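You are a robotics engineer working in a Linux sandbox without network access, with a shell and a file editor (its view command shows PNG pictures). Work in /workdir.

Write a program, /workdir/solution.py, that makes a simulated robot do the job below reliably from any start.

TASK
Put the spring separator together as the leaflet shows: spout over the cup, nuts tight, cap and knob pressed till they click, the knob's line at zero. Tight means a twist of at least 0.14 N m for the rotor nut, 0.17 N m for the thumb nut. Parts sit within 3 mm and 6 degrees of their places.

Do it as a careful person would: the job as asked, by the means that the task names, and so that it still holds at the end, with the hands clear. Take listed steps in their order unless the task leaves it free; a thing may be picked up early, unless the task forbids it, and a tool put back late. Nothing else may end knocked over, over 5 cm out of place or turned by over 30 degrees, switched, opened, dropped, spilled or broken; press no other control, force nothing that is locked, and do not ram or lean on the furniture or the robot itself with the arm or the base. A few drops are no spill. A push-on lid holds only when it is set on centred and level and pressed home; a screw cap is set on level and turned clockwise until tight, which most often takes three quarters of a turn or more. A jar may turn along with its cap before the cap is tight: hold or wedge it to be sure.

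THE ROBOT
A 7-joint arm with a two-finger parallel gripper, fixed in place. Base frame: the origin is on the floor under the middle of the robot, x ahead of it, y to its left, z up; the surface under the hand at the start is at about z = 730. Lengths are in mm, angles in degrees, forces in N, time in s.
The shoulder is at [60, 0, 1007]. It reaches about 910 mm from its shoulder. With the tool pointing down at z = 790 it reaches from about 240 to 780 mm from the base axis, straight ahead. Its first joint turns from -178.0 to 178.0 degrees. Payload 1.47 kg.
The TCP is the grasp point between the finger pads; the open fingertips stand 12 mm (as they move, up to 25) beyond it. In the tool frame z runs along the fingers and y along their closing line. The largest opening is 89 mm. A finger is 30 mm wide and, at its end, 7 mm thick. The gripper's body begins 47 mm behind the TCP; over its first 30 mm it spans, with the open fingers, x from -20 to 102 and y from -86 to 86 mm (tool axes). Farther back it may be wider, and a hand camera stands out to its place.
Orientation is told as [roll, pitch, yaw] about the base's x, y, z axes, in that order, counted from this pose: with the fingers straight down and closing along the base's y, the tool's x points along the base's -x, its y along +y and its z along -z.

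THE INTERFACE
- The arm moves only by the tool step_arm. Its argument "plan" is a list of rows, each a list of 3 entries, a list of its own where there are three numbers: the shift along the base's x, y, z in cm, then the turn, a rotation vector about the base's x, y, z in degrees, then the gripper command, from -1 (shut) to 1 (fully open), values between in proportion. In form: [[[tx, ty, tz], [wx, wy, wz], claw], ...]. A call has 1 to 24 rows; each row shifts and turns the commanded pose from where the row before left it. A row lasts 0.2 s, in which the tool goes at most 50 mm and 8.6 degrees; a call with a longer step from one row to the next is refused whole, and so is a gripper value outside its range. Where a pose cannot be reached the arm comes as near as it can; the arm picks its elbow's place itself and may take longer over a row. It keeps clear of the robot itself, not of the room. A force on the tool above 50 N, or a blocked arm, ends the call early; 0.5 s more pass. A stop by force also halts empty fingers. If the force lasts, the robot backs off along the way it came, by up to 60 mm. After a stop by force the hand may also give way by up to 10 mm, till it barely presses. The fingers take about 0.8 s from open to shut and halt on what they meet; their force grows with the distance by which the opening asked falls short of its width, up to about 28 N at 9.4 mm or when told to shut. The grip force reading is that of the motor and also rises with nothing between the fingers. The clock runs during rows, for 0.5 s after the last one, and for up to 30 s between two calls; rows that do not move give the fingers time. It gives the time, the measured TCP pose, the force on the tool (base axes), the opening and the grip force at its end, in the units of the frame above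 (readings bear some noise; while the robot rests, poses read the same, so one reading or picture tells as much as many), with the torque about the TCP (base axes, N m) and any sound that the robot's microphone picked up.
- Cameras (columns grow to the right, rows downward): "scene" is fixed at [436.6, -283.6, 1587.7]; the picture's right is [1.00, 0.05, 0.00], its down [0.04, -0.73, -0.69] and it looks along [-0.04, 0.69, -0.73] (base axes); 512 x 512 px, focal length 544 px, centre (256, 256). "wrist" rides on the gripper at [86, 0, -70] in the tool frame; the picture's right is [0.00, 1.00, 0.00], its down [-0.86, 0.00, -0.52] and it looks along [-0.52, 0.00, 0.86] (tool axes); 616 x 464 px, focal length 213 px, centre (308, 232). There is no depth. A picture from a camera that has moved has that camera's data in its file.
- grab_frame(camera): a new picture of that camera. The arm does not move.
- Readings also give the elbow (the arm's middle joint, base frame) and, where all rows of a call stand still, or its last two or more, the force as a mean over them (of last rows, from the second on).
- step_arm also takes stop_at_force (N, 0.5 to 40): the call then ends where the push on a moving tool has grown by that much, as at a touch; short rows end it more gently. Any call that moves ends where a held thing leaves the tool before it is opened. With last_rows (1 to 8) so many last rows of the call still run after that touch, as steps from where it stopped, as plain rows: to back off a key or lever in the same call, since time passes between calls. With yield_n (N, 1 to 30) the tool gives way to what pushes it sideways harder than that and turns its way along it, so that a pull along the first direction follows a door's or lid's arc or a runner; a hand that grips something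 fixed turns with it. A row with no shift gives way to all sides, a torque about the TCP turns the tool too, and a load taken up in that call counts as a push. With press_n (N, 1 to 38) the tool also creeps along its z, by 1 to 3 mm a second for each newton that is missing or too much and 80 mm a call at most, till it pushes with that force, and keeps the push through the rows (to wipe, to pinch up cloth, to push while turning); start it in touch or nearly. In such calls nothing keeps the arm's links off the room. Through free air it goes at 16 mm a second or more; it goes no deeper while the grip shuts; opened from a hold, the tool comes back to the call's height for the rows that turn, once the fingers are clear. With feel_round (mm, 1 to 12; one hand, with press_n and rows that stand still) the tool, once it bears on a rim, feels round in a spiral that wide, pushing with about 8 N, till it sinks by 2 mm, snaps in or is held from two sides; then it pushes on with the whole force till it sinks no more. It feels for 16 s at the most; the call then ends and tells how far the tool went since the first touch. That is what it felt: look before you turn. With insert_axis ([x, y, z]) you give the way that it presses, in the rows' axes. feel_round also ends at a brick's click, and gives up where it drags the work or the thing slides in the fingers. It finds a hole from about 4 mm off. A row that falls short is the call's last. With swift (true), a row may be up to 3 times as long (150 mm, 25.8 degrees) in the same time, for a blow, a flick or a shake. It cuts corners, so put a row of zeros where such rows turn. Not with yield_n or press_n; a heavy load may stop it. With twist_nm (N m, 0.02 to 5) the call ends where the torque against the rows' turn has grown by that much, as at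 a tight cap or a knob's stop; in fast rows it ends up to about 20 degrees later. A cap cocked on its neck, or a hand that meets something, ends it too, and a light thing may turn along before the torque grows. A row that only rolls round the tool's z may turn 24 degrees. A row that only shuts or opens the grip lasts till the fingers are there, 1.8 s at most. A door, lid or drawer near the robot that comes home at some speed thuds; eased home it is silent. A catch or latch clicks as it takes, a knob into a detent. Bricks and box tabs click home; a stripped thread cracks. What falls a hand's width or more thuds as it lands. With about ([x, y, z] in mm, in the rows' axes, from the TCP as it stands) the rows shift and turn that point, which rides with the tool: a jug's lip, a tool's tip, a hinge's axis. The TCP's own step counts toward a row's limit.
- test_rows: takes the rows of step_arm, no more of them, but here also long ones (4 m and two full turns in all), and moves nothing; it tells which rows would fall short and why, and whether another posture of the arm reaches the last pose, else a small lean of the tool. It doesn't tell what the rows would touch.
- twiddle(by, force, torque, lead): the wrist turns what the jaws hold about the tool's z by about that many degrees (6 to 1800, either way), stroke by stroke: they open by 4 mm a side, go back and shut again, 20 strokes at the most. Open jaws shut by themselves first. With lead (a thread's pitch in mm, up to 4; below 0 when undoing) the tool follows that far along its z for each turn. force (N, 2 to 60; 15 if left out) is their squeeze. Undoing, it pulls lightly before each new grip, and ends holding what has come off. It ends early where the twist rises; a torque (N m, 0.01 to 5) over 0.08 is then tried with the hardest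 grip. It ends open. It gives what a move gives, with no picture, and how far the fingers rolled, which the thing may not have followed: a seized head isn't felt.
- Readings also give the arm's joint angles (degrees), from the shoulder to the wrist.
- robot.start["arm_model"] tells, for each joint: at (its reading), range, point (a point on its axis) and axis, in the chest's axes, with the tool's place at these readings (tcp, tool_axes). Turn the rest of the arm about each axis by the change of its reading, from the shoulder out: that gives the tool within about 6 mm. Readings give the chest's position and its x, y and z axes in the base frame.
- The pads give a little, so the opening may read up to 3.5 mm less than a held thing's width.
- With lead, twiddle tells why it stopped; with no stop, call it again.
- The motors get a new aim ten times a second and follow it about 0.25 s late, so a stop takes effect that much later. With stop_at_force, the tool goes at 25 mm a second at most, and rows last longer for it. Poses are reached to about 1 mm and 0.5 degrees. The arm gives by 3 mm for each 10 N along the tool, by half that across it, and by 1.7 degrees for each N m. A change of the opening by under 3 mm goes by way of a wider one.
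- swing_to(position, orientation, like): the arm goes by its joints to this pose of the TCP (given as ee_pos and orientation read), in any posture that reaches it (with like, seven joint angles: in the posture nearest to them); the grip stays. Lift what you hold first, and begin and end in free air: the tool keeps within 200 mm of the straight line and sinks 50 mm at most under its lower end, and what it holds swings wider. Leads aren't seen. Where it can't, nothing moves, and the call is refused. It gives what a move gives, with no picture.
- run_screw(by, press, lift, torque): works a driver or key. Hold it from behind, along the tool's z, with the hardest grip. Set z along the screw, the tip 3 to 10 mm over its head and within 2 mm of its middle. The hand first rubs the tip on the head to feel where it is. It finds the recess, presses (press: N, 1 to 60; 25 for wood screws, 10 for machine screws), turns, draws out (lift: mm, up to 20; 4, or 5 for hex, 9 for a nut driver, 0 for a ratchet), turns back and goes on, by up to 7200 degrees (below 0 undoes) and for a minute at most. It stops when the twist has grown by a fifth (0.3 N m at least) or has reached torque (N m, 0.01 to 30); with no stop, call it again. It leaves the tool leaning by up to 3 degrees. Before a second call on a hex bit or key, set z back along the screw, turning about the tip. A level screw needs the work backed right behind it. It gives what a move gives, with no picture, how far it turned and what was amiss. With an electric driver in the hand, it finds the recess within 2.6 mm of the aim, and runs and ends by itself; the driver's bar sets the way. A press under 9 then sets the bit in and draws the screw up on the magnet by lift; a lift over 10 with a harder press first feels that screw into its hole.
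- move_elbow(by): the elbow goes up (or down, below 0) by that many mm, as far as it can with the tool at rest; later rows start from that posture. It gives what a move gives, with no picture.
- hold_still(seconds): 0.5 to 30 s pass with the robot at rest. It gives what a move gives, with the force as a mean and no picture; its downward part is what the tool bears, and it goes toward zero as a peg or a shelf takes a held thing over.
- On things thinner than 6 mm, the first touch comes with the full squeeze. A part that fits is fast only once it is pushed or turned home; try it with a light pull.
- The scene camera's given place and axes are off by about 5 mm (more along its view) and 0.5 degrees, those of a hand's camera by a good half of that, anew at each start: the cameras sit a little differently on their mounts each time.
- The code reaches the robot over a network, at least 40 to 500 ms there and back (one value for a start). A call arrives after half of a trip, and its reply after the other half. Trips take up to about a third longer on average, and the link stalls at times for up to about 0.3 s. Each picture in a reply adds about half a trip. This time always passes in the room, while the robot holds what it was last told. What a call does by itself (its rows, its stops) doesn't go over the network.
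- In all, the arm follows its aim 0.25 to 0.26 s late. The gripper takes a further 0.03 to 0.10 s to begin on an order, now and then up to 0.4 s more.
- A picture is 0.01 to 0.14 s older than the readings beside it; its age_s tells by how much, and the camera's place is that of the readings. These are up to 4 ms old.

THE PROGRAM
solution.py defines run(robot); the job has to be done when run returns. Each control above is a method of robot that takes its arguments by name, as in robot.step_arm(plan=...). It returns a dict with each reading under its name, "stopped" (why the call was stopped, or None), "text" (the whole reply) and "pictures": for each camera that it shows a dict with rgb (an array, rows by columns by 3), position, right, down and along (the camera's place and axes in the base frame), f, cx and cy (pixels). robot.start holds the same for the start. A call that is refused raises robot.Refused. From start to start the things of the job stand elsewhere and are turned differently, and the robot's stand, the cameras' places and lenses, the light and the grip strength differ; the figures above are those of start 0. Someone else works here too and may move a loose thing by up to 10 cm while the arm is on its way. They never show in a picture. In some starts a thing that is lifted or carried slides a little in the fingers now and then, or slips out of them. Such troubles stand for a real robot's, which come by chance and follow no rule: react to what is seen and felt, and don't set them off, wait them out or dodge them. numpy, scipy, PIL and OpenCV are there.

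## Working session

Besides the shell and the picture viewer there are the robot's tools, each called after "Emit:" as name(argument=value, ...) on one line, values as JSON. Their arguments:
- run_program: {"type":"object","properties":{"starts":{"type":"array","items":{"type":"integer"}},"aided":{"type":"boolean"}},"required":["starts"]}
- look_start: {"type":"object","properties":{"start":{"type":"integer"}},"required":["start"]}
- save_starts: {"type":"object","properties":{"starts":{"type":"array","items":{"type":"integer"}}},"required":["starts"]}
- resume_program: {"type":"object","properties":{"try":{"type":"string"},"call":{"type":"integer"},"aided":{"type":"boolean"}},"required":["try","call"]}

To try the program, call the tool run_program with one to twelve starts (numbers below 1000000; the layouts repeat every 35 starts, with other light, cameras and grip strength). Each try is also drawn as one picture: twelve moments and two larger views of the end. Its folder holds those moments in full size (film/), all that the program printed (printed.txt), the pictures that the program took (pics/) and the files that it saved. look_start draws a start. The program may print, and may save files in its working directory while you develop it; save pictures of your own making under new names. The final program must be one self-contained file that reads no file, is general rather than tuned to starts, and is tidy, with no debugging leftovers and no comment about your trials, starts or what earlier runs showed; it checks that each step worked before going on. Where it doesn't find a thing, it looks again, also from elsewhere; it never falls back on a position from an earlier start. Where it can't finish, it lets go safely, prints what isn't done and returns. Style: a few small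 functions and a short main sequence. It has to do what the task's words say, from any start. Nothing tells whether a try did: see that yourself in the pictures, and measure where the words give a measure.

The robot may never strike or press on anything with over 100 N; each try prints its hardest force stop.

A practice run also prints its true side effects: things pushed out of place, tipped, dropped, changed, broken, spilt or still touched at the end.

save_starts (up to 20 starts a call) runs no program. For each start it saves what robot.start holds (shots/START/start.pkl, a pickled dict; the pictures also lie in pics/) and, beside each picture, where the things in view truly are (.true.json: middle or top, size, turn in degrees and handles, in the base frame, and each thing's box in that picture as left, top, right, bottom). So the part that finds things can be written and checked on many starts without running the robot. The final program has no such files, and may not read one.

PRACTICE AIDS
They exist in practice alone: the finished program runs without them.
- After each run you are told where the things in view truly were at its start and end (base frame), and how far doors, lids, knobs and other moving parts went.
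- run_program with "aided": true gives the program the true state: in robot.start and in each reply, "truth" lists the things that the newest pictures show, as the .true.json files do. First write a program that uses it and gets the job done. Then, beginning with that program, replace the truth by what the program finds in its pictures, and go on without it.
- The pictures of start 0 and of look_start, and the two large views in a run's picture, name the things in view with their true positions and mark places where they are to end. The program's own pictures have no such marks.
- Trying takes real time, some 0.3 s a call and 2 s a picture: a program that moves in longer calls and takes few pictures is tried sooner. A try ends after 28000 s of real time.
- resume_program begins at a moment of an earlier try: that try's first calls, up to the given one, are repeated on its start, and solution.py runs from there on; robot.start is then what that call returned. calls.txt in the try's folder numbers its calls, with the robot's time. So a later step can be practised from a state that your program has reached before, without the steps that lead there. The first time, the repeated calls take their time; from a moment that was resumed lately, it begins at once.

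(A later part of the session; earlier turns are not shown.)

```bash
cd /workdir; cat src/a_geometry.py src/b_kit.py
```

```text
"""Puts the spring separator together in the order of its leaflet.

Every thing is known as a small solid model whose edges are fitted to the hand camera's pictures.
Lengths are in mm and angles in degrees. Poses are 4 x 4 matrices in the robot's base frame.
"""
import re
from dataclasses import dataclass
from functools import cached_property
from itertools import cycle, islice, product

import cv2
import numpy as np
from numpy.linalg import inv, norm
from scipy.ndimage import gaussian_filter
from scipy.spatial import Delaunay
from scipy.spatial.distance import cdist
from scipy.spatial.transform import Rotation


class Trouble(Exception):
    """A step did not work out."""


# ---------------------------------------------------------------- poses

X, Y, UP = np.eye(3)
TOOL_DOWN = np.diag([-1.0, 1.0, -1.0])


def turn(axis, angle):
    return Rotation.from_rotvec(np.asarray(axis, float) * angle, degrees=True).as_matrix()


def pose(place=(0, 0, 0), axes=np.eye(3)):
    T = np.eye(4)
    T[:3, :3], T[:3, 3] = axes, place
    return T


def upright(x, y, z, yaw=0.0):
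    return pose((x, y, z), turn(UP, yaw))


def nudge(six):
    return pose(six[:3], turn(six[3:6], 1))


def raised(T, dz):
    return pose(UP * dz) @ T


def tool_pose(place, heading, pitch=0.0):
    """Fingers down, the camera's side toward heading; pitch swings the fingers that way too."""
    return pose(place, turn(UP, heading + 180) @ TOOL_DOWN @ turn(Y, pitch))


def carry_points(T, points):
    return np.asarray(points, float) @ T[:3, :3].T + T[:3, 3]


def unit(angle):
    a = np.radians(angle)
    return np.stack([np.cos(a), np.sin(a), 0 * a], -1)


def wrap(angle, period=360):
    return (angle + period / 2) % period - period / 2


def yaw_of(T):
    return np.degrees(np.arctan2(T[1, 0], T[0, 0]))


def tilt_of(T):
    return np.degrees(np.arccos(min(1.0, abs(T[2, 2]))))


def apart(A, B):
    return norm(A[:2, 3] - B[:2, 3])


def rotation_between(A, B):
    return Rotation.from_matrix(B[:3, :3] @ A[:3, :3].T).as_rotvec(degrees=True)


# ---------------------------------------------------------------- solids
# A solid tells which points are inside it. It lists the edges that a camera sees, and the lines that
# cover its skin, as rows of point and tangent.

def line(a, b):
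    a, b = np.array(a, float), np.array(b, float)
    count = int(2 + 1.1 * norm(b - a) ** 0.62)
    along = (np.arange(count) + 0.8) / (count + 0.6)
    return np.c_[a + along[:, None] * (b - a), np.tile((b - a) / norm(b - a), (count, 1))]


def arc(centre, radius, start=0.0, span=360.0):
    count = max(2, int((14 + 1.6 * radius) * span / 360))
    out = unit(start + span * (np.arange(count) + 0.5) / count)
    return np.c_[centre + radius * out, np.cross(UP, out)]


class Solid:
    @cached_property
    def bounds(self):
        points = skin_of([self])
        return np.array([points.min(0) - 0.3, points.max(0) + 0.3])


class Round(Solid):
    """An upright tube or cone; rims names the circles that show from above (b: bottom, t: top)."""

    def __init__(self, z, radius, bore=0.0, at=(0, 0), rims="bt"):
        self.z, self.at, self.rims = z, np.array([*at, 0.0]), rims
        self.radius, self.bore = np.resize(radius, 2), np.resize(bore, 2)

    def inside(self, P):
        r, z = np.hypot(P[..., 0] - self.at[0], P[..., 1] - self.at[1]), P[..., 2]
        return ((z > self.z[0]) & (z < self.z[1]) & (r < np.interp(z, self.z, self.radius) - 0.15)
                & (r >= np.interp(z, self.z, self.bore) * 1.005))

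    def edges(self, eye):
        found = [arc(self.at + UP * self.z[k], r) for k in (0, 1) if "bt"[k] in self.rims or eye[2] < 0
                 for r in (self.radius[k], self.bore[k]) if r]
        e, height = eye - self.at, self.z[1] - self.z[0]
        graze = (self.radius[0] + np.diff(self.radius)[0] * (e[2] - self.z[0]) / height) / (norm(e[:2]) + 1e-6)
        if abs(graze) < 1 and height > 4.5:
            for side in (-1, 1):
                out = unit(np.degrees(np.arctan2(e[1], e[0]) + side * np.arccos(graze)))
                found.append(line(*(self.at + out * r + UP * z for r, z in zip(self.radius, self.z))))
        return found

    def skin(self):
        levels = np.linspace(*self.z, 2 + int(np.ptp(self.z) / 8))
        return [arc(self.at + UP * z, np.interp(z, self.z, self.radius)) for z in levels]


class Block(Solid):
    """A box; rims names the edges that show (b: bottom, t: top, v: upright)."""

    def __init__(self, x, y, z, axes=np.eye(3), rims="btv", solid=True):
        self.low, self.high = np.array([x, y, z], float).T
        self.axes, self.solid = axes, solid
        corners = [(x[0], y[0]), (x[1], y[0]), (x[1], y[1]), (x[0], y[1])]
        self.frame = [(kind, line(axes @ a, axes @ b)) for p, q in zip(corners, corners[1:] + corners[:1])
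                      for kind, a, b in (("b", (*p, z[0]), (*q, z[0])), ("t", (*p, z[1]), (*q, z[1])),
                                         ("v", (*p, z[0]), (*p, z[1])))]
        self.lines = [edge for kind, edge in self.frame if kind in rims]

    def inside(self, P):
        Q = P @ self.axes
        return ((Q > self.low + 0.1) & (Q < self.high - 0.1)).all(-1) & self.solid

    def edges(self, eye):
        return self.lines

    def skin(self):
        return [edge for _, edge in self.frame]


class Lozenge(Solid):
    """A plate stretched over a big circle and two small ones at either side of it."""

    def __init__(self, z, radius, ear, span):
        self.z, self.radius, self.tip = z, radius, span + ear
        angle = np.degrees(np.arccos((radius - ear) / span))
        self.normal, top = unit(angle), UP * z[1]
        self.lines = []
        for half in (0, 180):
            ear_at = top + span * unit(half)
            self.lines += [arc(top, radius, half + angle, 180 - 2 * angle), arc(ear_at, ear, half - angle, 2 * angle)]
            self.lines += [line(top + radius * n, ear_at + ear * n) for n in unit(half + np.array([-angle, angle]))]

    def inside(self, P):
        Q = abs(P)
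        return ((P[..., 2] > self.z[0]) & (P[..., 2] < self.z[1]) & (Q @ self.normal < self.radius - 0.3)
                & (Q[..., 0] < self.tip - 1) & (Q[..., 1] < self.radius - 1))

    def edges(self, eye):
        return self.lines

    def skin(self):
        return self.lines + [edge - (0, 0, np.ptp(self.z), 0, 0, 0) for edge in self.lines]


def edges_of(shape, eye):
    return np.vstack([edge for solid in shape for edge in solid.edges(eye)])


def skin_of(shape):
    return np.vstack([edge for solid in shape for edge in solid.skin()])[:, :3]


def hidden_by(shape, points, eye):
    """Which points the shape hides from the eye; a ray is tried where it crosses a solid's bounds."""
    length = norm(eye - points, axis=1)
    rays, hidden = (eye - points) / length[:, None] + 1e-9, np.zeros(len(points), bool)
    for solid in shape:
        cuts = (solid.bounds[:, None] - points) / rays
        near, far = np.maximum(cuts.min(0).max(1), 0.6), np.minimum(cuts.max(0).min(1), length)
        hit = far > near
        if hit.any():
            along = near[hit, None] + (far - near)[hit, None] * np.linspace(0, 1, 32) ** 1.6
            hidden[hit] |= solid.inside(points[hit, None] + along[..., None] * rays[hit, None]).any(1)
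    return hidden


# ---------------------------------------------------------------- the kit
# The base's frame lies on the table under the spindle: x along the tie rods, -y toward the cup.
# A part's frame lies in the middle of its underside. A tint is log(R/G), log(B/G) and log(G),
# counted from the table's own.

TABLE_Z = 730.0
PITCH = 1.0
RODS = (-68.0, 68.0)
QUARTERS = (0, 90, 180, 270)
BASE = [Block((-87, 87), (-65.3, 65), (0, 48.2), rims="tv"), Block((-87, 87), (-137.1, -60), (0, 14.5), rims="t"),
        Round((48, 51.9), 47.25, rims="t"), *(Round((54, 156), 2.85, at=(x, 0), rims="") for x in RODS),
        Round((52, 61.5), 7.6, rims=""), Block((-5, 5), (-5, 5), (62, 86), rims="v"), Round((86, 99), 2.9, rims="")]
PADDLE_REST = [Block((-15.6, 15.6), (-61.8, 61.8), (0, 11.6), rims="t")]
LEAFLET = np.array([(x, 0.35 * z, z) for x in range(-220, 221, 10) for z in range(0, 271, 10)])


@dataclass(frozen=True)
class Grip:
    """A way to hold a part.

    width: what lies between the pads; spare: how much wider they open; low: the least height of the
    fingertips on the part; side: how far a pinched wall is from the part's axis.
    """
    width: float
    spare: float
    low: float
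    side: float = 0.0
    headings: tuple = tuple(range(0, 360, 15))


@dataclass(frozen=True)
class Looks:
    """From above a part has this tint within radius at this height; mark: points of a tint that tells its turn."""
    tint: tuple
    radius: float
    height: float
    mark: tuple = ()
    mark_tint: tuple = ()


@dataclass(frozen=True, eq=False)
class Kind:
    """A kind of part.

    sink: how far above its seat it first meets the machine; play: how far above its seat it is past every rim;
    ways: in how many turns it is alike; even: whether it is alike upside down too;
    thread, snap: how much of the way home is screwed or pressed; tight: the twist (N m) that it must bear;
    wriggle: how far it is turned to and fro when it sticks; stand: its height on the table.
    """
    name: str
    shape: list
    looks: Looks
    grips: list
    seats: list
    sink: float
    play: float
    ways: int = 24
    even: bool = False
    thread: float = 0.0
    snap: float = 0.0
    tight: float = 0.0
    wriggle: float = 0.0
    stand: float = 0.0

    @cached_property
    def skin(self):
        return skin_of(self.shape)

    @cached_property
    def top(self):
        return self.skin[:, 2].max()

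    @cached_property
    def radius(self):
        return norm(self.skin[:, :2], axis=1).max()

    @property
    def middle(self):
        return UP * self.top / 2

    @property
    def topples(self):
        return self.radius < 30


def wall_grips(width, low, radius, headings=range(0, 360, 15)):
    """Pinches on either side of a tube; the headings are those for its one side, and mirrored for the other."""
    return [Grip(width, 16, low, radius, tuple(headings)), Grip(width, 16, low, -radius, tuple(180 - h for h in headings))]


BLACK = (-0.02, 0.05, -0.9)
KNOB = Kind("knob", [Round((0, 15.8), 12.1), Block((-1.2, 1.2), (1, 11), (15.8, 17), rims="t")],
            Looks(BLACK, 10, 16, tuple((0, y, 17) for y in range(5, 11)), (0, 0, 1)),
            [Grip(24.2, 12, 6)], [upright(60, -104, 16.7)], 9.3, 3.5, ways=1, snap=1.3)
CUP = Kind("cup", [Round((0, 40), (23, 27.3), (0, 24.8))], Looks((-1.14, 0.56, -1.08), 22, 40),
           [Grip(54, 12, 24)], [upright(0, -102, 16)], 6, 1.1, wriggle=11)
SPACER = Kind("spacer", [Round((0, 10), 13.6, 8.3)], Looks(BLACK, 11, 10),
              [Grip(27.2, 12, 1.5)], [upright(0, 0, 53)], 47, 4.5, even=True)
ROTOR = Kind("rotor", [
    Round((0, 4.5), 44.05, rims="t"), Round((4.5, 26), 12.5, rims="t"),
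    Block((-4.9, 4.9), (-4.9, 4.9), (25, 26), rims="t", solid=False),
    *(Block((18.3, 42.6), (-5, 5), (4.5, 13.6), turn(UP, a), "t") for a in QUARTERS),
    *(Block((21.3, 39.6), (-2.1, 2.1), (5, 13.6), turn(UP, a), "t", False) for a in QUARTERS)],
    Looks((0.02, -0.06, -0.15), 25, 13.6), [Grip(25, 12, 15)], [upright(0, 0, 63)], 37, 7, ways=4, wriggle=2)
ROTOR_NUT = Kind("rotor nut", [Round((5.2, 22), 11.9), Round((21, 22), 3.4, rims="t"), Round((0, 5.2), 7.5, rims="")],
                 Looks((0.23, -0.88, -0.35), 10, 22), [Grip(23.8, 12, 8)], [upright(0, 0, 89)],
                 11, 2.7, thread=6, tight=0.14)
PADDLE = Kind("paddle", [Block((-8.6, 8.6), (-1.95, 1.95), (0, 27.8))], Looks((0.9, -0.09, -0.8), 3, 22),
              [Grip(3.9, 9, 15, headings=(0, 180))], [upright(*(30.3 * unit(a))[:2], 68, a) for a in QUARTERS],
              9, 4.5, ways=2, even=True, stand=5)
LINER = Kind("liner", [Round((0, 40), 50.25, 48.1)], Looks((0, 0, -0.7), 40, 40),
             wall_grips(4.3, 27, 49), [upright(0, 0, 50)], 62, 2)
DRUM = Kind("drum", [Round((0, 88), 54.6, 51.6), Block((-13.3, 13.3), (-70.6, -41), (60.7, 86.4), turn(X, 22)),
                     Block((-13.5, 13.5), (-63.2, -53), (36, 70), rims="tv")],
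            Looks((-0.06, 0.01, -0.06), 50, 88,
                  tuple((x, y, z) for x in range(-12, 13, 6) for y, z in ((-60, 62), (-70, 56), (-80, 52))), (1, -1, 0)),
            wall_grips(5.6, 64, 52.3, range(45, 301, 15)), [upright(0, 0, 50)], 62, 5, ways=1)
LID = Kind("lid", [Lozenge((6, 10.5), 56.7, 10.5, 68), Round((10.5, 29), 21.1, 14.75, rims="t"),
                   *(Round((10, 10.9), 3.2, at=(x, 0), rims="t") for x in RODS)],
           Looks((-0.04, 0.08, -0.6), 30, 10), [Grip(41.4, 13, 13)], [upright(0, 0, 133)], 20, 2.5, ways=2)
THUMB_NUT = Kind("thumb nut", [Round((5.6, 16), 12.3), Round((15, 16), 3, rims="t"), Round((0, 5.6), 8, rims="")],
                 Looks(BLACK, 10, 16), [Grip(24.6, 12, 4)], [upright(x, 0, 144) for x in RODS],
                 13, 3, thread=6, tight=0.17)
HOPPER = Kind("hopper", [Round((38.5, 52), 28, 25.1, rims="t"), Round((18, 38.5), (17, 28), rims=""),
                         Round((13.8, 16.8), 19.2), Round((0, 13.8), 13.7, rims="")],
              Looks((0.64, -0.9, -1.05), 22, 52), [Grip(56, 12, 37)], [upright(0, 0, 148.3)], 14, 6)
CAP = Kind("cap", [Round((6, 8.95), 28.6, rims="t"), Round((8.95, 24), 7.5, rims="t")], Looks((0, 0.03, 0.3), 24, 8.95),
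           [Grip(15.5, 12, 12)], [upright(0, 0, 194.3)], 7, 2, snap=2)
LEAFLET_ORDER = (KNOB, CUP, SPACER, ROTOR, ROTOR_NUT, PADDLE, LINER, DRUM, LID, THUMB_NUT, HOPPER, CAP)
PLAINEST_FIRST = (CUP, HOPPER, ROTOR_NUT, PADDLE, LID, CAP, ROTOR, LINER, DRUM, KNOB, SPACER, THUMB_NUT)
```

```bash
cd /workdir; cat src/c_vision.py src/d_finding.py
```

```text
# ---------------------------------------------------------------- seeing

CAMERA_IN_TOOL = pose((86.37, 0, -69.93), np.array([[0, 1, 0], [-0.85584, 0, -0.51724], [-0.51724, 0, 0.85584]]).T)
ON_TABLE = (6, 6, 0, 0, 0, 8)


class View:
    """A picture with its camera's pose; mount corrects the pose that is given with it."""

    def __init__(self, picture, mount=np.eye(4), gap=None):
        axes = Rotation.from_matrix(np.c_[picture["right"], picture["down"], picture["along"]]).as_matrix()
        self.given = pose(picture["position"], axes)
        self.camera, self.tool = self.given @ mount, self.given @ inv(CAMERA_IN_TOOL)
        self.focal, self.centre = picture["f"], np.array([picture["cx"], picture["cy"]]) - 0.5
        self.image = picture["rgb"].astype(np.float32)
        self.free = np.zeros(self.image.shape[:2], np.uint8)
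        self.free[3:-3, 3:-3] = 1
        if gap is not None:
            self.blank_hand(gap / 2, mount)

    def blank_hand(self, half, mount):
        tip = fingertip(2 * half)
        self.free[388:] = 0
        for side in (-1, 1):
            for x, y, z in ((15.7, (half - 0.7, half + 8.5), (tip - 38, tip)), (17, (half, half + 17), (-30, tip - 19)),
                            (15, (half + 8, half + 30), (-50, tip - 42))):
                corners = [(a, side * b, c) for a in (-x, x) for b in y for c in z]
                outline = self.pixels(corners, CAMERA_IN_TOOL @ mount)
                cv2.fillConvexPoly(self.free, cv2.convexHull(outline.round().astype(np.int32)), 0)

    def pixels(self, points, camera=None):
        Q = carry_points(inv(self.camera if camera is None else camera), points)
        return self.centre + self.focal * Q[..., :2] / np.maximum(Q[..., 2:], 1)

    def on_level(self, uv, z):
        ray = self.camera[:3, :3] @ np.r_[(uv - self.centre) / self.focal, 1]
        return self.camera[:3, 3] + ray * (z - self.camera[2, 3]) / ray[2]

    def sees(self, uv):
        return self.sample(uv, self.free, cv2.INTER_NEAREST) > 0

    def sample(self, uv, image=None, how=cv2.INTER_CUBIC):
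        image = self.image if image is None else image
        grid = uv.astype(np.float32).reshape(-1, uv.shape[-2], 2)
        values = cv2.remap(image, grid, None, how, borderMode=cv2.BORDER_REPLICATE)
        return values.reshape(uv.shape[:-1] + image.shape[2:])

    def steps_across(self, uv, normals, width):
        """Along each normal: where the colour changes fastest, and how strongly (0 to 1)."""
        offsets = np.arange(-width - 1, width + 1.01, 0.5)
        tangents = normals[:, ::-1] * [1, -1]
        profile = sum(self.sample((uv + k * tangents)[:, None] + offsets[:, None] * normals[:, None])
                      for k in (-1, 0, 1)) / 3
        slope = norm(profile[:, 2:] - profile[:, :-2], axis=2) / (profile[:, 1:-1].mean(2) + 40)
        a, b, c = slope[:, :-2], slope[:, 1:-1], slope[:, 2:]
        peak = (b > a) & (b >= c)
        places = offsets[2:-2] + peak * 0.25 * (a - c) / np.minimum(a - 2 * b + c, -1e-9)
        return places, peak * b ** 2 / (b ** 2 + 0.01) * (0.5 + 0.5 * b / (b + 0.3))


def visible_edges(shape, T, view, camera, screens=()):
    """The model's edge points that this view shows, with their normals in the picture."""
    eye = (inv(T) @ camera)[:3, 3]
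    edges = edges_of(shape, eye)
    edges = edges[view.sees(view.pixels(carry_points(T, edges[:, :3]), camera))]
    for other, U in [(shape, T), *screens]:
        edges = edges[~hidden_by(other, carry_points(inv(U) @ T, edges[:, :3]), (inv(U) @ camera)[:3, 3])]
    uv, ahead = (view.pixels(carry_points(T, edges[:, :3] + k * edges[:, 3:]), camera) for k in (0, 0.1))
    return edges[:, :3], (ahead - uv)[:, ::-1] * [1, -1] / (norm(ahead - uv, axis=1)[:, None] + 1e-9)


@dataclass
class Fit:
    pose: np.ndarray
    score: float = 0.0
    points: int = 0
    mount: np.ndarray = None


def fit(shape, start, views, spread=ON_TABLE, blurs=(3, 1.5, 0.7), screens=(), frame=None, mount_spread=(0,) * 6):
    """Moves a model from start till its edges lie on the pictures' edges.

    spread is how far it may be off along and about the axes of frame (its own, if none is given),
    mount_spread the same for the camera on its mount; blurs are the match widths in pixels.
    """
    frame = start if frame is None else frame
    spread = np.r_[spread, mount_spread].astype(float)
    free, state = np.flatnonzero(spread), np.zeros(12)

    def poses(s):
        return frame @ nudge(s[:6]) @ inv(frame) @ start, nudge(s[6:])

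    def project(s):
        T, mount = poses(s)
        return [view.pixels(carry_points(T, P), view.camera @ mount) for view, P, _ in seen]

    for blur in blurs:
        T, mount = poses(state)
        seen = [(view, *visible_edges(shape, T, view, view.camera @ mount, screens)) for view in views]
        seen = [entry for entry in seen if len(entry[1])]
        if not seen:
            return Fit(T, 0.0, 0, mount)
        uv, normals = project(state), np.vstack([entry[2] for entry in seen])
        places, strength = map(np.vstack, zip(*(view.steps_across(at, n, np.ceil(2 + 2 * blur))
                                                for (view, _, n), at in zip(seen, uv))))
        slopes = np.stack([((np.vstack(project(state + 0.02 * e)) - np.vstack(uv)) * normals).sum(1) / 0.02
                           for e in np.eye(12)[free]], 1)
        step = np.zeros(len(free))
        for _ in range(12):
            match = strength * np.exp(-0.5 * ((places - (slopes @ step)[:, None]) / blur) ** 2)
            total = match.sum(1)
            weight, target = total / (total + 0.25) / blur ** 2, (match * places).sum(1) / (total + 1e-9)
            step = np.linalg.solve(slopes.T @ (slopes * weight[:, None]) + np.diag(spread[free] ** -2),
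                                   slopes.T @ (weight * target) - state[free] / spread[free] ** 2)
        state[free] += step
    T, mount = poses(state)
    return Fit(T, match.max(1).mean(), len(match), mount)


def best_fit(shape, starts, views, spread, **options):
    """The best of the fits from several starts; the first is kept unless another is clearly better."""
    fits = [fit(shape, start, views, spread, **options) for start in starts]
    return max(fits, key=lambda found: found.score * (1.1 if found is fits[0] else 1))


def guess_base(view):
    """The base's rough pose from its green top faces, or None."""
    logs = np.log(cv2.GaussianBlur(view.image, (0, 0), 0.8) + 8)
    red, green, blue = (logs - np.median(logs[view.free > 0], axis=0)).transpose(2, 0, 1)
    teal = ((green - red > 0.13) & (blue - green < 0.75 * (green - red)) & (blue > red)).astype(np.uint8) & view.free
    count, _, stats, centres = cv2.connectedComponentsWithStats(cv2.dilate(teal, np.ones((3, 3))))
    x, y = np.mgrid[-80:81:16, -130:61:14].reshape(2, -1)
    faces = np.c_[x, y, np.where(y > -65, 48, 14)]
    green_at = faces[(np.hypot(x, y) > 52) & (np.hypot(x, y + 104) > 34)]
    outside = np.vstack(Block((-96, 96), (-146, 74), (0, 20), rims="t").lines)[:, :3]
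    other_at = np.vstack([faces[np.hypot(x, y) < 42], outside])
    shifts = np.mgrid[-60:61:5, -60:61:5, 0:1].reshape(3, -1).T
    best = (0.45, None)
    for blob in 1 + np.argsort(-stats[1:, cv2.CC_STAT_AREA])[:2]:
        middle = view.on_level(centres[blob], TABLE_Z + 30)
        for yaw in range(0, 360, 5):
            T = upright(*(middle + 36 * unit(yaw + 90))[:2], TABLE_Z, yaw)
            on, off = (view.sample(view.pixels(shifts[:, None] + carry_points(T, P)), teal, cv2.INTER_NEAREST).mean(1)
                       for P in (green_at, other_at))
            k = (on - off).argmax()
            best = max(best, (on[k] - off[k], pose(shifts[k]) @ T), key=lambda entry: entry[0])
    return best[1]


def fingertip(gap):
    """How far the fingertips stand beyond the TCP at this opening."""
    return np.interp(gap, (0, 20, 36, 53, 71, 89), (24.5, 24.7, 24, 22, 18.2, 12))


# ---------------------------------------------------------------- finding things on the table

CELL = 1.5


def tint_match(kind, tints):
    return np.exp(-0.5 * (((np.asarray(tints) - kind.looks.tint) / (0.25, 0.25, 0.5)) ** 2).sum(-1))


def peaks_of(value, least):
    return (value == cv2.dilate(value, np.ones((15, 15)))) & (value > max(least, 0.3 * value.max()))


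class Chart:
    """Views laid onto level planes round the base; an edge that truly lies at a level shows sharply there."""

    def __init__(self, views, base):
        self.views, self.base, self.levels, self.tints = views, base, {}, []
        self.spots = carry_points(base, np.dstack(np.meshgrid(np.arange(-480, 430, CELL), np.arange(-340, 280, CELL), 0)))
        for view in views:
            logs = np.log(view.image + 8)
            uv = view.pixels(self.spots[30:-70:8, 70:-60:8].reshape(-1, 3))
            logs -= np.median(view.sample(uv[view.sees(uv)], logs), 0)
            self.tints.append(np.dstack([logs[..., 0] - logs[..., 1], logs[..., 2] - logs[..., 1], logs[..., 1]]))

    def samples(self, points):
        """Each view's tints at the points, and their weights: the steeper the look, the greater."""
        for view, tints in zip(self.views, self.tints):
            uv, rays = view.pixels(points), view.camera[:3, 3] - points
            weight = view.sees(uv) * np.maximum(rays[..., 2] / norm(rays, axis=-1), 0) ** 3
            yield view.sample(uv, tints, cv2.INTER_LINEAR), weight[..., None].astype(np.float32)

    def views_near(self, spot):
        return sorted(self.views, key=lambda view: (not view.sees(view.pixels([spot]))[0], norm(view.camera[:3, 3] - spot)))[:4]

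    def tints_at(self, points):
        samples = list(self.samples(points))
        return sum(tints * weight for tints, weight in samples) / (sum(weight for _, weight in samples) + 1e-6)

    def edges_at(self, z):
        """The edges at this height, as vectors at twice the angle of their normals."""
        if z not in self.levels:
            edges, total = 0, 0.15
            for tints, weight in self.samples(self.spots + UP * z):
                x, y = cv2.Sobel(tints, -1, 1, 0), cv2.Sobel(tints, -1, 0, 1)
                doubled = np.dstack([(x * x - y * y).sum(2), 2 * (x * y).sum(2)])
                edges += weight * doubled / ((x * x + y * y).sum(2, keepdims=True) + 0.3)
                total += weight
            self.levels[z] = edges / total
        return self.levels[z]

    def votes(self, edges):
        """How well these level edges match with their origin at each spot."""
        votes = 0
        for z in np.unique(edges[:, 2]):
            x, y, _, along_x, along_y, _ = edges[edges[:, 2] == z].T
            half = int(max(abs(x).max(), abs(y).max()) / CELL) + 1
            kernel = np.zeros((2, 2 * half + 1, 2 * half + 1))
            rows, columns = np.round(np.array([y, x]) / CELL).astype(int) + half
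            kernel[:, rows, columns] = along_y ** 2 - along_x ** 2, -2 * along_x * along_y
            votes += sum(cv2.filter2D(self.edges_at(z)[..., k], -1, kernel[k], borderType=cv2.BORDER_CONSTANT)
                         for k in (0, 1))
        return votes / len(edges)

    def likely_spots(self, kind):
        """Where a part of this kind may stand, by its tint and its circles; the likeliest first."""
        looks, eye = kind.looks, np.array([0, 0.01, 3000])
        disc = cv2.getStructuringElement(cv2.MORPH_ELLIPSE, (2 * int(looks.radius / CELL) + 1,) * 2)
        tints = self.tints_at(self.spots + UP * (kind.stand + looks.height))
        value = tint_match(kind, cv2.filter2D(tints, -1, disc / disc.sum()))
        rounds = [solid for solid in kind.shape if isinstance(solid, Round) and not solid.at.any()]
        if rounds:
            rims = edges_of(rounds, eye)
            value *= self.votes(rims[(abs(rims[:, 5]) < 0.01) & (rims[:, 2] > 1) & ~hidden_by(rounds, rims[:, :3], eye)])
        peaks = peaks_of(value, 0.1)
        return self.spots[peaks][np.argsort(-value[peaks])][:8]

    def patches(self, kind):
        """Patches of the part's tint and size, on the table or on the machine, as rows of place and strength."""
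        x, y, _ = np.moveaxis(carry_points(inv(self.base), self.spots), 2, 0)
        found, size = [], max(8, kind.radius) / CELL
        for z in (4, 14, 26, 58, 80, 150):
            value = tint_match(kind, self.tints_at(self.spots + UP * z))
            value = cv2.GaussianBlur(value, (0, 0), 0.4 * size) - 1.8 * cv2.GaussianBlur(value, (0, 0), 1.5 * size)
            peaks = peaks_of(value * (z < 30 or (abs(x) < 95) & (abs(y) < 75)), 0.03)
            found.append(np.c_[self.spots[peaks] + UP * z, value[peaks]])
        return np.vstack(found)

    def likeness(self, kind, T):
        """How well the tint at this pose agrees with the part's own."""
        points = UP * kind.looks.height + 0.7 * kind.looks.radius * unit(np.arange(0, 360, 30))
        return tint_match(kind, self.tints_at(carry_points(T, points)).mean(0))

    def middle_near(self, kind, place):
        """The middle of the space near this place that has the part's tint in every view."""
        grid = place + np.mgrid[-30:31:2, -30:31:2, -24:25:2].transpose(1, 2, 3, 0)
        value = np.min([tint_match(kind, tints) for tints, _ in self.samples(grid)], 0) * (grid[..., 2] > TABLE_Z)
        value = gaussian_filter(value, max(8, kind.radius) / 4, mode="constant")
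        return grid.reshape(-1, 3)[value.argmax()]

    def turned_to_mark(self, kind, T):
        """The pose turned to where the part's mark shows best, and how clearly it shows there."""
        points = np.array([carry_points(T @ upright(0, 0, 0, angle), kind.looks.mark) for angle in range(360)])
        value = self.tints_at(points).mean(1) @ kind.looks.mark_tint
        value -= (np.roll(value, 35) + np.roll(value, -35)) / 2
        return T @ upright(0, 0, 0, value.argmax()), value.max()

    def leaflet(self):
        """Points on the leaflet that leans behind the base, found by its straight foot; none if it isn't near."""
        best = (0.4, np.zeros((0, 3)))
        behind = carry_points(inv(self.base), self.spots)[..., 1] > 85
        for yaw in np.arange(-20, 20.1, 1):
            votes = self.votes(line(-215 * unit(yaw) + UP * 5, 215 * unit(yaw) + UP * 5)) * behind
            if votes.max() > best[0]:
                foot = self.spots[np.unravel_index(votes.argmax(), votes.shape)]
                best = votes.max(), carry_points(upright(*foot, yaw_of(self.base) + yaw), LEAFLET - 8 * Y)
        return best[1]


@dataclass(eq=False)
class Part:
    kind: Kind
    pose: np.ndarray
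    score: float

    @property
    def middle(self):
        return carry_points(self.pose, self.kind.middle)

    @property
    def foot(self):
        return carry_points(self.pose, self.kind.skin)[:, 2].min()

    @property
    def tilt(self):
        return np.degrees(np.arccos(np.clip(self.pose[2, 2], -1, 1)))


def loose_spread(kind, reach):
    return reach, reach, 0, 0, 0, 8 * (kind.ways < 24)


def identify(chart, kind, spot, screens):
    """How well a part of this kind fits what stands at the spot."""
    views, T = chart.views_near(spot), upright(*spot[:2], TABLE_Z + kind.stand)
    if kind.looks.mark:
        T = fit(kind.shape[:1], T, views, (3, 3, 0, 0, 0, 0), screens=screens).pose
        T, clearness = chart.turned_to_mark(kind, T)
        if clearness < 0.33:
            return Fit(T)
    elif kind.ways < 24:
        T = max((fit(kind.shape, T @ upright(0, 0, 0, yaw), views[:2], loose_spread(kind, 3), (2, 1))
                 for yaw in range(0, 360 // kind.ways, 12)), key=lambda found: found.score).pose
    found = fit(kind.shape, T, views, loose_spread(kind, 3), (2, 1, 0.7), screens)
    dbg('identify', kind.name, carry_points(inv(chart.base), found.pose[:3, 3]), found.score)
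    return found


def find_parts(chart, wanted, known=()):
    """The parts besides the known ones that stand on the table, of each kind as many as are wanted at most."""
    def vacant(spot):
        x, y, _ = carry_points(inv(chart.base), spot)
        return (abs(x) > 90 or not -140 < y < 68) and all(
            apart(part.pose, pose(spot)) > part.kind.looks.radius + 10 for part in [*known, *parts])

    parts = []
    for kind in filter(wanted.count, PLAINEST_FIRST):
        screens = [(BASE, chart.base)] + [(part.kind.shape, part.pose) for part in [*known, *parts]]
        fits = [identify(chart, kind, spot, screens) for spot in filter(vacant, chart.likely_spots(kind))]
        for found in sorted(fits, key=lambda found: -found.score):
            lacking = sum(part.kind is kind for part in parts) < wanted.count(kind)
            if lacking and found.score > 0.15 and vacant(found.pose[:3, 3]):
                parts.append(Part(kind, found.pose, found.score))
    return parts


def still_there(chart, part, screens):
    kind = part.kind
    found = fit(kind.shape, part.pose, chart.views_near(part.middle), loose_spread(kind, 1.5), (2, 1, 0.7), screens)
    dbg('there', kind.name, apart(found.pose, part.pose), found.score, part.score, chart.likeness(kind, part.pose))
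    return apart(found.pose, part.pose) < 3 and found.score > 0.15 and chart.likeness(kind, part.pose) > 0.1


def lies(kind):
    """Turns from which a fit finds any way in which the part may have come to rest."""
    spins = (0,) if kind.ways == 24 or kind.looks.mark else range(0, 360 // kind.ways, 15)
    found = [turn(UP, spin) for spin in spins]
    if kind.topples:
        found += [turn(X, 180)] + [turn(UP, heading) @ turn(X, tilt) @ turn(UP, spin) for heading, tilt, spin
                                   in product(range(0, 360, 30), (55, 90), spins[::6])]
    return found


def right_way_up(chart, part):
    """Settles which end is the part's top and where its mark is, as far as its outline leaves that open."""
    kind = part.kind
    flipped = part.pose @ pose(2 * kind.middle, turn(X, 180))
    if kind.even and part.tilt > 95:
        part.pose = flipped
    if kind.looks.mark:
        choices = [chart.turned_to_mark(kind, T) for T in (part.pose, flipped)[:1 + kind.topples]]
        T, clearness = max(choices, key=lambda choice: choice[1])
        dbg('mark', [c[1] for c in choices])
        part.pose = T if clearness > 0.33 else min(choices, key=lambda choice: choice[0][2, 2])[0]


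def recognise(chart, kind, guess, screens):
    """The part as it stands or lies at about the guessed pose; its score tells whether it is there at all."""
    def fitted(T, blurs, spread=(4, 4, 3, 10, 10, 10)):
        found = fit(kind.shape, T, chart.views, spread, blurs, screens, frame=pose(carry_points(T, kind.middle)))
        part = Part(kind, found.pose, found.score)
        part.score *= part.foot > TABLE_Z - 2.5 and found.points > 25
        return part

    middle = carry_points(guess, kind.middle)
    if kind.topples:
        middle = chart.middle_near(kind, middle)
    starts = [pose(middle, axes) @ pose(-kind.middle) for axes in lies(kind)]
    starts = [raised(T, max(0, TABLE_Z - Part(kind, T, 0).foot)) for T in [guess, *starts]]
    rough = sorted((fitted(T, (5, 3, 1.5)) for T in starts), key=lambda part: -part.score)
    part = max((fitted(part.pose, (2, 1, 0.7)) for part in rough[:6]), key=lambda part: part.score)
    right_way_up(chart, part)
    if part.tilt < 8 and part.foot < TABLE_Z + 2:
        part = fitted(upright(*part.pose[:2, 3], TABLE_Z, yaw_of(part.pose)), (2, 1, 0.7), (2, 2, 0, 0, 0, 3))
    dbg('RECOGNISED', kind.name, part.middle, part.tilt, part.foot - TABLE_Z, part.score, chart.likeness(kind, part.pose))
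    return part
```

```bash
cd /workdir; cat src/e_arm.py src/f_plan.py
```

```text
# ---------------------------------------------------------------- the arm

FULL_GAP = 89.2
MAX_TWIST = 150
ROW_TIME = 0.2
GIVE = 0.15
STILL = (np.zeros(3), np.zeros(3))


class Arm:
    def __init__(self, robot):
        self.robot, self.claw, self.mount, self.held = robot, 1.0, np.eye(4), None
        self.snapped = False
        self.take(robot.start)
        self.aim = self.tool
        model = robot.start["arm_model"]
        joints = np.array(model["point"])
        self.shoulder = np.array(robot.start["chest position"]) + joints[1]
        self.span = norm(joints[3] - joints[1]) + norm(joints[5] - joints[3])
        hand, along = np.array(model["tcp"]) - joints[5], np.array(model["axis"][6])
        self.hand_length, self.wrist_offset = abs(hand @ along), norm(np.cross(hand, along))

    def take(self, reading):
        self.reading, self.gap = reading, reading["finger_gap"]
        for sound in re.findall("snap|pop", " ".join(re.findall("heard: (.*)", reading.get("text", "")))):
            self.snapped = sound == "snap"
        axes = Rotation.from_euler("xyz", reading["orientation"], degrees=True).as_matrix()
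        self.tool = pose(reading["ee_pos"], axes @ TOOL_DOWN)
        return reading

    def look(self):
        view = View(self.robot.grab_frame(camera="wrist")["pictures"]["wrist"], self.mount, self.gap)
        self.tool = view.tool
        return view

    def bearing(self, place):
        return np.degrees(np.arctan2(*(place - self.shoulder)[1::-1]))

    def twist(self, T):
        return wrap(yaw_of(T) - self.bearing(T[:3, 3]))

    def slack(self, T):
        """How much farther the arm could stretch at this pose."""
        flange = T[:3, 3] - self.hand_length * T[:3, 2] - self.shoulder
        return self.span - np.hypot(flange @ T[:3, 2], norm(np.cross(flange, T[:3, 2])) - self.wrist_offset)

    def reaches(self, T, margin):
        return margin < self.slack(T) < 440 and abs(self.twist(T)) < MAX_TWIST

    def within_reach(self, T):
        """The pose itself, or the same place with the tool leaning outward as far as it must."""
        outward = unit(self.bearing(T[:3, 3]))
        while self.slack(T) < 4:
            if T[:3, 2] @ outward < 0.8:
                T = pose(T[:3, 3], turn(np.cross(outward, UP), 0.5) @ T[:3, :3])
            else:
                T = pose(-3 * outward) @ T
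        return T

    def pointing_at(self, point, distance, twist=0, lean=0):
        """A pose from which the tool points at a spot, leaning outward as far as the reach needs."""
        bearing = self.bearing(point)
        for lean in range(lean, 61, 4):
            axes = turn(unit(bearing - 90), lean) @ tool_pose(point, bearing + twist)[:3, :3]
            T = pose(point - distance * axes[:, 2], axes)
            if self.slack(T) > 15:
                break
        return self.within_reach(T)

    def arc(self, A, B):
        """Poses from A to B that swing round the shoulder and never wind the wrist past its stop."""
        def polar(T):
            yaw = yaw_of(T)
            lean = Rotation.from_matrix(turn(UP, -yaw - 180) @ T[:3, :3] @ TOOL_DOWN).as_rotvec(degrees=True)
            return np.r_[self.bearing(T[:3, 3]), norm((T[:3, 3] - self.shoulder)[:2]), T[2, 3], self.twist(T), lean]

        a, b = polar(A), polar(B)
        path = []
        for bearing, radius, z, twist, *lean in np.linspace(a, b, 13):
            place = np.r_[(self.shoulder + radius * unit(bearing))[:2], z]
            path.append(self.within_reach(pose(place, turn(UP, bearing + twist + 180) @ turn(lean, 1) @ TOOL_DOWN)))
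        return path

    def step(self, rows, **options):
        """Runs rows of (shift in mm, rotation vector), in as many calls as it takes."""
        plan = [[[float(v) / 10 for v in shift], [float(v) for v in spin], self.claw] for shift, spin in rows]
        try:
            for first in range(0, len(plan), 24):
                if self.take(self.robot.step_arm(plan=plan[first:first + 24], **options))["stopped"]:
                    break
        except self.robot.Refused as refusal:
            raise Trouble(f"a move was refused ({refusal})") from refusal
        return self.reading

    def unloaded(self):
        """Where the tool would be if the force on it were taken away."""
        force, along = np.array(self.reading["contact_force"]), self.tool[:3, 2]
        return self.tool[:3, 3] - GIVE * (force + along * (force @ along))

    def follow(self, path, speed=150, spin_rate=41.5, settle=2, **options):
        """Goes through the poses at up to speed (mm/s) and spin_rate (degrees/s); tells whether it got to the last.

        The hand comes to rest at random round the commanded pose, so the aim only leans toward each reading.
        """
        rows, last = [], self.aim
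        for T in path:
            shift, spin = T[:3, 3] - last[:3, 3], rotation_between(last, T)
            count = max(1, int(np.ceil(max(norm(shift) / speed, norm(spin) / spin_rate) / ROW_TIME)))
            rows += [(shift / count, spin / count)] * count
            last = T
        stopped = self.step(rows + [STILL] * settle, **options)["stopped"]
        miss, spin = self.unloaded() - last[:3, 3], rotation_between(last, self.tool)
        if stopped and norm(shift) > 1:
            last = pose(shift * (miss @ shift) / (shift @ shift)) @ last
            miss = self.unloaded() - last[:3, 3]
        trust = 1 if norm(miss) > 2.5 or norm(spin) > 1.5 else 0.35
        self.aim = pose(last[:3, 3] + trust * miss, turn(spin, trust) @ last[:3, :3])
        return not stopped

    def approach(self, T, speed=25, force=5):
        """Goes straight to the pose and tells whether it got there without a touch."""
        return self.follow([self.within_reach(T)], speed, stop_at_force=force)

    def open_to(self, gap):
        self.claw = float(np.clip(2 * gap / FULL_GAP - 1, -1, 1))
        self.step([STILL])

    def raise_elbow(self):
        """Brings the elbow back over the line from shoulder to hand, if it has wandered to the side."""
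        wrist = self.tool[:3, 3] - self.hand_length * self.tool[:3, 2]
        if abs((self.reading["elbow"] - self.shoulder) @ unit(self.bearing(wrist) + 90)) > 25:
            self.take(self.robot.move_elbow(by=100))


# ---------------------------------------------------------------- choosing a hold

LEANS = (0, 4, 8, 12, 16, 20, 26, 32, 38, 44, 50)
LOW_PITCH = -32


def hand_boxes(gap):
    """The hand as boxes in the tool frame: body, wrist, stalk, camera and the fingers' sections."""
    half, tip = gap / 2, fingertip(gap)
    boxes = [((-21, 24), (-57, 57), (-130, -47)), ((-57, 45), (-45, 45), (-330, -88)),
             ((24, 70), (-8, 8), (-110, -76)), ((66, 104), (-17, 17), (-110, -52))]
    for thick, start, end in ((7, 0, 21), (13, 21, 43), (18, 43, 55), (30, 55, 66), (46, 66, 100)):
        boxes += [((-15, 15), y, (tip - end, tip - start)) for y in ((half, half + thick), (-half - thick, -half))]
    return np.array(boxes).transpose(2, 0, 1)[:, :, None]


def clearance(tool, gap, points):
    P = carry_points(inv(tool), points)
    P = P[(abs(P[:, 0] - 23) < 95) & (abs(P[:, 1]) < 105) & (P[:, 2] < 40)]
    low, high = hand_boxes(gap)
    beyond = np.maximum(low - P, P - high)
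    return (norm(np.maximum(beyond, 0), axis=2) + np.minimum(beyond.max(2), 0)).min(initial=99)


def hold_of(kind, grip, heading, lean):
    """The tool's pose in the part's frame.

    A leaning finger holds near its lower corner; on a wall, the middle of its covered face lies on the wall's tangent.
    """
    axes = tool_pose((0, 0, 0), heading, lean)[:3, :3]
    sin, cos = np.sin(np.radians(lean)), np.cos(np.radians(lean))
    ahead = min(10, lean / 2) * cos
    if grip.side:
        depth = kind.looks.height - grip.low
        ahead = depth * sin / cos / 2 + max(0, 15 * cos - depth * cos / (2 * sin + 1e-6))
    tip = grip.side * axes[:, 1] + ahead * unit(heading) + UP * (grip.low + 15 * sin)
    return pose(tip - fingertip(grip.width) * axes[:, 2], axes)


def ease(arm, tool, rise, grip, obstacles):
    """How comfortably the hand stands at this pose and above it; minus infinity where it cannot."""
    if not (arm.reaches(tool, -5) and arm.reaches(raised(tool, rise), -5)):
        return -np.inf
    room = clearance(tool, grip.width + grip.spare, obstacles)
    strain = max(0, 9 - min(arm.slack(tool), arm.slack(raised(tool, rise))))
    return 5 * np.log(min(room, 12)) - abs(arm.twist(tool)) / 40 - 1.2 * strain if room > 0.5 else -np.inf


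@dataclass
class Move:
    grip: Grip
    hold: np.ndarray
    goal: np.ndarray


def plan_move(arm, bench, part, goals, ways):
    """The best hold with which the part can be taken and set at one of the goals, or None."""
    kind, obstacles, best = part.kind, bench.obstacles(part), (-np.inf, None)
    swings = (0, -30, -60) if kind.thread else (0,)
    for lean, grip in product(LEANS, kind.grips):
        if best[0] > 25 - 0.6 * lean:
            break
        holds = {heading: hold_of(kind, grip, heading, lean) for heading in grip.headings}
        take = {heading: ease(arm, part.pose @ hold, 15, grip, obstacles) - 10 * bench.misses_near(part.pose @ hold)
                for heading, hold in holds.items()}
        if max(take.values()) == -np.inf:
            continue
        for goal in goals:
            put = {heading: min(ease(arm, goal @ upright(0, 0, 0, spin) @ hold, kind.sink, grip, obstacles)
                                for spin in swings) for heading, hold in holds.items()}
            for first, last in product(holds, holds):
                value = take[first] + put[last] - 0.6 * lean
                if (last - first) % (360 // ways) == 0 and value > best[0]:
                    best = value, Move(grip, holds[first], goal @ upright(0, 0, 0, last - first))
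    return best[1]


def roomy(arm, tool, grip, obstacles, room):
    return arm.reaches(tool, 0) and clearance(tool, grip.width + grip.spare, obstacles) > room


def turning_move(arm, part, site, facing, askew, swing):
    """The move that sets a fallen part down at the site, its top led from facing to the site's x and swung up from there.

    The hand stands askew of the part's axis; the fingers go as deep as the table lets them at both ends of the move.
    """
    kind = part.kind
    tool = arm.within_reach(tool_pose(part.middle, facing + askew, LOW_PITCH * bool(swing)))
    skin, body = (carry_points(inv(tool) @ part.pose, P) for P in (kind.skin, skin_of(kind.shape[:1])))
    width, tip = np.ptp(skin[:, 1]), fingertip(np.ptp(skin[:, 1]))
    hold = inv(part.pose) @ tool @ pose((body[:, 0].mean(), skin[:, 1].min() + width / 2, body[:, 2].mean() + 10 - tip))
    axes = turn(unit(yaw_of(site) - 90), swing) @ turn(UP, yaw_of(site) - facing) @ part.pose[:3, :3]
    goal = pose(site[:3, 3], axes) @ pose(-kind.middle)
    goal = raised(goal, TABLE_Z - Part(kind, goal, 0).foot)
    for T, floor in ((part.pose, part.foot), (goal, TABLE_Z)):
        corners = carry_points(T @ hold, [(-15, 0, tip), (15, 0, tip)])
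        hold = inv(T) @ raised(T @ hold, max(0, floor + 0.3 - corners[:, 2].min()))
    return Move(Grip(width, 12, 0), hold, goal)


def turning_sites(arm, bench, part, obstacles):
    """Free places and headings at which the hand can swing a part up from the table; the nearest first."""
    grip = Grip(2 * part.kind.radius, 12, 0)
    for spot in sorted(bench.free_spots(part), key=lambda spot: norm(spot - part.middle[:2])):
        place = np.r_[spot, TABLE_Z + max(26, part.kind.radius + 12)]
        for heading in arm.bearing(place) + np.array(sorted(range(-125, 126, 25), key=abs)):
            if all(roomy(arm, tool_pose(place, heading, LOW_PITCH + swing), grip, obstacles, 7) for swing in (0, 90)):
                yield upright(*spot, TABLE_Z, heading)


def plan_turn(arm, bench, part):
    """The move that swings a fallen part toward upright or, failing that, lays it where the hand can do so."""
    obstacles, top = bench.obstacles(part), part.pose[:3, 2]
    facings = [np.degrees(np.arctan2(top[1], top[0]))]
    if part.tilt > 155:
        facings = arm.bearing(part.middle) + np.array([0, 60, -60, 120, -120])
    ways = [(facing, 0, min(part.tilt, 90)) for facing in facings if part.foot < TABLE_Z + 2]
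    ways += [(facing, askew, 0) for askew in (0, 180, 90, -90) for facing in facings]
    for (facing, askew, swing), site in product(ways, islice(turning_sites(arm, bench, part, obstacles), 20)):
        move = turning_move(arm, part, site, facing, askew, swing)
        take, put = part.pose @ move.hold, move.goal @ move.hold
        if (move.grip.width + move.grip.spare < FULL_GAP and not bench.misses_near(take)
                and roomy(arm, take if swing else raised(take, 12), move.grip, obstacles, 1)
                and roomy(arm, put, move.grip, obstacles, 4)):
            return move
    raise Trouble("it lies where the hand cannot turn it over")
```

```bash
cd /workdir; cat src/g_bench.py
```

```text
# ---------------------------------------------------------------- keeping track of the bench

LOOKOUTS = ((0, -220), (-280, -200), (-280, 20), (260, 40), (260, -190))


class Bench:
    """Where the base and the parts are believed to be."""

    def __init__(self, base):
        self.base, self.loose, self.built, self.fixtures = base, [], [], []
        self.leaflet, self.stands, self.misses = np.zeros((0, 3)), [], []

    def missing(self):
        """The kinds of the parts whose place is not known."""
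        known = [part.kind for part in self.built + self.loose]
        return [kind for kind in LEAFLET_ORDER for _ in kind.seats[known.count(kind):]]

    def strike_off(self, part):
        self.loose = [other for other in self.loose if other is not part]

    def misses_near(self, tool):
        """How often a grasp from about this pose has failed."""
        return sum(apart(tool, T) < 25 and norm(rotation_between(tool, T)) < 25 for T in self.misses)

    def move_base(self, T):
        for part in self.built:
            part.pose = T @ inv(self.base) @ part.pose
        self.base = T

    def shapes(self, but=None):
        return [(BASE, self.base), *self.fixtures,
                *((part.kind.shape, part.pose) for part in self.built + self.loose if part is not but)]

    def skins(self, but=None):
        return np.vstack([carry_points(T, skin_of(shape)) for shape, T in self.shapes(but)])

    def obstacles(self, but=None):
        """Points to keep clear of; as the hand comes from above, everything counts down to the table."""
        tops = self.skins(but)
        tops = tops[np.argsort(-tops[:, 2])]
        tops = tops[np.unique((tops[:, :2] / 2).round(), axis=0, return_index=True)[1]]
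        return np.vstack([self.leaflet, *(tops[tops[:, 2] - drop > TABLE_Z] - UP * drop for drop in range(0, 220, 14))])

    def free_spots(self, part):
        """Places on the table, among those where the parts first stood, with room enough for this one."""
        spots = np.mgrid[-1000:1000:25, -1000:1000:25].reshape(2, -1).T
        spots = spots[Delaunay(self.stands).find_simplex(spots) >= 0]
        room = cdist(spots, self.obstacles(part)[:, :2]).min(1)
        on_table = carry_points(inv(self.base), np.c_[spots, np.full(len(spots), TABLE_Z + 5)])
        return spots[(room > part.kind.radius + 12) & ~BASE[0].inside(on_table) & ~BASE[1].inside(on_table)]


def go_along(arm, path, speed):
    arm.raise_elbow()
    if not arm.follow(path, speed):
        raise Trouble(f"the arm was stopped on its way ({arm.reading['stopped']})")


def travel(arm, bench, target):
    """Takes the empty hand over everything to above the target."""
    ceiling = bench.skins()[:, 2].max() + 18
    ends = (raised(T, max(0, ceiling - carry_points(T, [(-15, 0, 25), (15, 0, 25)])[:, 2].min())) for T in (arm.aim, target))
    go_along(arm, arm.arc(*ends), speed=200)


def passing_height(T, held, obstacles):
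    """The height at which the tool, with what it holds, passes clear over everything round this pose."""
    skin = carry_points(T @ inv(held.hold), held.part.kind.skin)
    beneath = obstacles[cdist(obstacles[:, :2], skin[::3, :2]).min(1) < 25]
    rise = beneath[:, 2].max(initial=TABLE_Z) + 18 - skin[:, 2].min()
    return T[2, 3] + next((dz for dz in rise + np.arange(0, 200, 6)
                           if clearance(raised(T, dz), held.grip.width, obstacles) > 14), rise + 200)


def carry(arm, bench, held, target):
    """Takes a held part to the target or above it, no higher over things than it must be."""
    path, obstacles = arm.arc(arm.aim, target), bench.obstacles(held.part)
    heights = [arm.aim[2, 3], *(passing_height(T, held, obstacles) for T in path), target[2, 3]]
    go_along(arm, [arm.within_reach(raised(T, max(heights[k:k + 3]) - T[2, 3])) for k, T in enumerate(path)], speed=100)


def look_at(arm, bench, point, distance=215, twist=0, lean=16):
    """A view of a point that is given in the base's frame."""
    T = arm.pointing_at(carry_points(bench.base, point), distance, twist, lean)
    travel(arm, bench, T)
    return arm.look()


def track_base(bench, view, screens=()):
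    """Follows the base if the view shows that it has shifted; tells whether it is in sight at all."""
    found = fit(BASE, bench.base, [view], (3, 3, 0, 0, 0, 2), (3, 1.5, 0.7), [*bench.shapes()[1:], *screens])
    dbg('base', (inv(bench.base) @ found.pose)[:2, 3], yaw_of(inv(bench.base) @ found.pose), found.score, found.points)
    if found.score > 0.22 and found.points > 60 and (
            apart(found.pose, bench.base) > 0.8 or abs(yaw_of(inv(bench.base) @ found.pose)) > 0.6):
        bench.move_base(found.pose)
    return found.score > 0.18 or found.points < 60


def find_base(arm, bench):
    for twist in (0, 70, -70):
        view = look_at(arm, bench, (0, 0, 30), 230, twist)
        if not track_base(bench, view):
            guess = guess_base(view)
            if guess is None:
                continue
            bench.move_base(fit(BASE, guess, [view], blurs=(6, 3, 1.5, 0.7)).pose)
        if track_base(bench, view):
            return view
    raise Trouble("the base is not to be seen")


def look_round(arm, bench, twist=0):
    return [look_at(arm, bench, (x, y, 0), twist=twist) for x, y in LOOKOUTS]


def look_closely(arm, bench, kind, place):
    """Views of a place from three sides, from as low as the things round it allow."""
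    views, obstacles = [], bench.obstacles()
    for twist in (110, 0, -110):
        T = arm.pointing_at(place, 45 + max(kind.top, 2 * kind.radius) / 2, twist)
        while clearance(T, arm.gap, obstacles) < 12:
            T = raised(T, 8)
        travel(arm, bench, T)
        arm.follow([arm.within_reach(raised(T, min(25, arm.aim[2, 3] - T[2, 3])))], speed=100)
        arm.approach(T)
        views.append(arm.look())
    return views


def examine(arm, bench, kind, guess):
    """Looks closely at a guessed pose and tells whether a part of this kind was found there."""
    chart = Chart(look_closely(arm, bench, kind, carry_points(guess, kind.middle)), bench.base)
    dbg('EXAMINE', kind.name.replace(' ', '_'), arm.robot.n, guess.ravel())
    part = recognise(chart, kind, guess, bench.shapes())
    dbg_lie(arm, part)
    if part.score < 0.25 or chart.likeness(kind, part.pose) < 0.1 or any(
            other.kind.topples and norm(other.middle - part.middle) < 8 for other in bench.loose + bench.built):
        return False
    bench.loose.append(part)
    return True


def guesses(chart, bench, kind, last_place):
    """Where a missing part may be, the likeliest first: on its seat, standing elsewhere, or fallen."""
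    known = bench.loose + bench.built
    found = [T for T in (bench.base @ seat for seat in kind.seats) if apart(T, pose(last_place)) < 30 + kind.radius
             and all(part.kind is not kind or apart(part.pose, T) > 5 for part in bench.built)]
    found = sorted(found, key=lambda T: apart(T, pose(last_place)))[:1]
    found += [part.pose for part in find_parts(chart, [kind], known)]
    patches = chart.patches(kind)
    patches = patches[np.argsort(norm(patches[:, :2] - last_place[:2], axis=1) / 400 - np.log(patches[:, 3]))]
    alike = [part for part in known if tint_match(kind, part.kind.looks.tint) > 0.3]
    for T in map(pose, patches[:, :3] - kind.middle):
        if all(apart(T, other) > 22 for other in found) and all(apart(T, part.pose) > part.kind.radius + 4 for part in alike):
            found.append(T)
    return found[:4]


def take_stock(arm, bench, views, last_place):
    """Strikes off the parts that are no longer where they were and searches for the missing ones."""
    chart = Chart(views, bench.base)
    bench.loose = [part for part in bench.loose if still_there(chart, part, bench.shapes(part))]
    for twist in (70, None):
        for kind in bench.missing():
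            any(examine(arm, bench, kind, guess) for guess in guesses(chart, bench, kind, last_place))
        if twist is None or not bench.missing():
            break
        chart = Chart(look_round(arm, bench, twist) + look_round(arm, bench, -twist), bench.base)


def lay_out(arm, bench, views):
    """Finds the things on the table; while some are missing, looks again from elsewhere."""
    for twist in (70, -70, None):
        chart = Chart(views, bench.base)
        found = find_parts(chart, bench.missing())
        if len(found) == len(bench.missing()) or twist is None:
            break
        views = views + look_round(arm, bench, twist)
    bench.loose, bench.leaflet, bench.stands = found, chart.leaflet(), [part.pose[:2, 3] for part in found]
    paddles = [part.pose for part in found if part.kind is PADDLE]
    if len(paddles) == len(PADDLE.seats):
        bench.fixtures = [(PADDLE_REST, upright(*np.mean(paddles, 0)[:2, 3], TABLE_Z, yaw_of(paddles[0])))]


def survey(arm):
    """Finds the base and the parts, and on the base learns how the hand's camera sits on its mount."""
    base = guess_base(View(arm.robot.start["pictures"]["scene"]))
    bench = Bench(upright(*arm.tool[:2, 3], TABLE_Z) if base is None else base)
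    view = look_at(arm, bench, (0, 0, 30), 230)
    base = guess_base(view)
    if base is not None:
        bench.base = fit(BASE, base, [view], blurs=(6, 3, 1.5, 0.7)).pose
    views = [view if track_base(bench, view) else find_base(arm, bench)]
    views += [look_at(arm, bench, (0, -30, 40), 165, twist, lean=0) for twist in (135, 45, -45, -135)]
    views += look_round(arm, bench)
    found = fit(BASE, bench.base, views, (8, 8, 0, 0, 0, 3), (5, 3, 1.5, 0.7, 0.7), mount_spread=(2.5,) * 3 + (0.4,) * 3)
    dbg('calib', found.pose[:3, 3], yaw_of(found.pose), found.score, found.mount[:3, 3], rotation_between(np.eye(4), found.mount))
    bench.base, arm.mount = found.pose, found.mount
    for view in views:
        view.camera = view.camera @ found.mount
    lay_out(arm, bench, views)
    return bench
```

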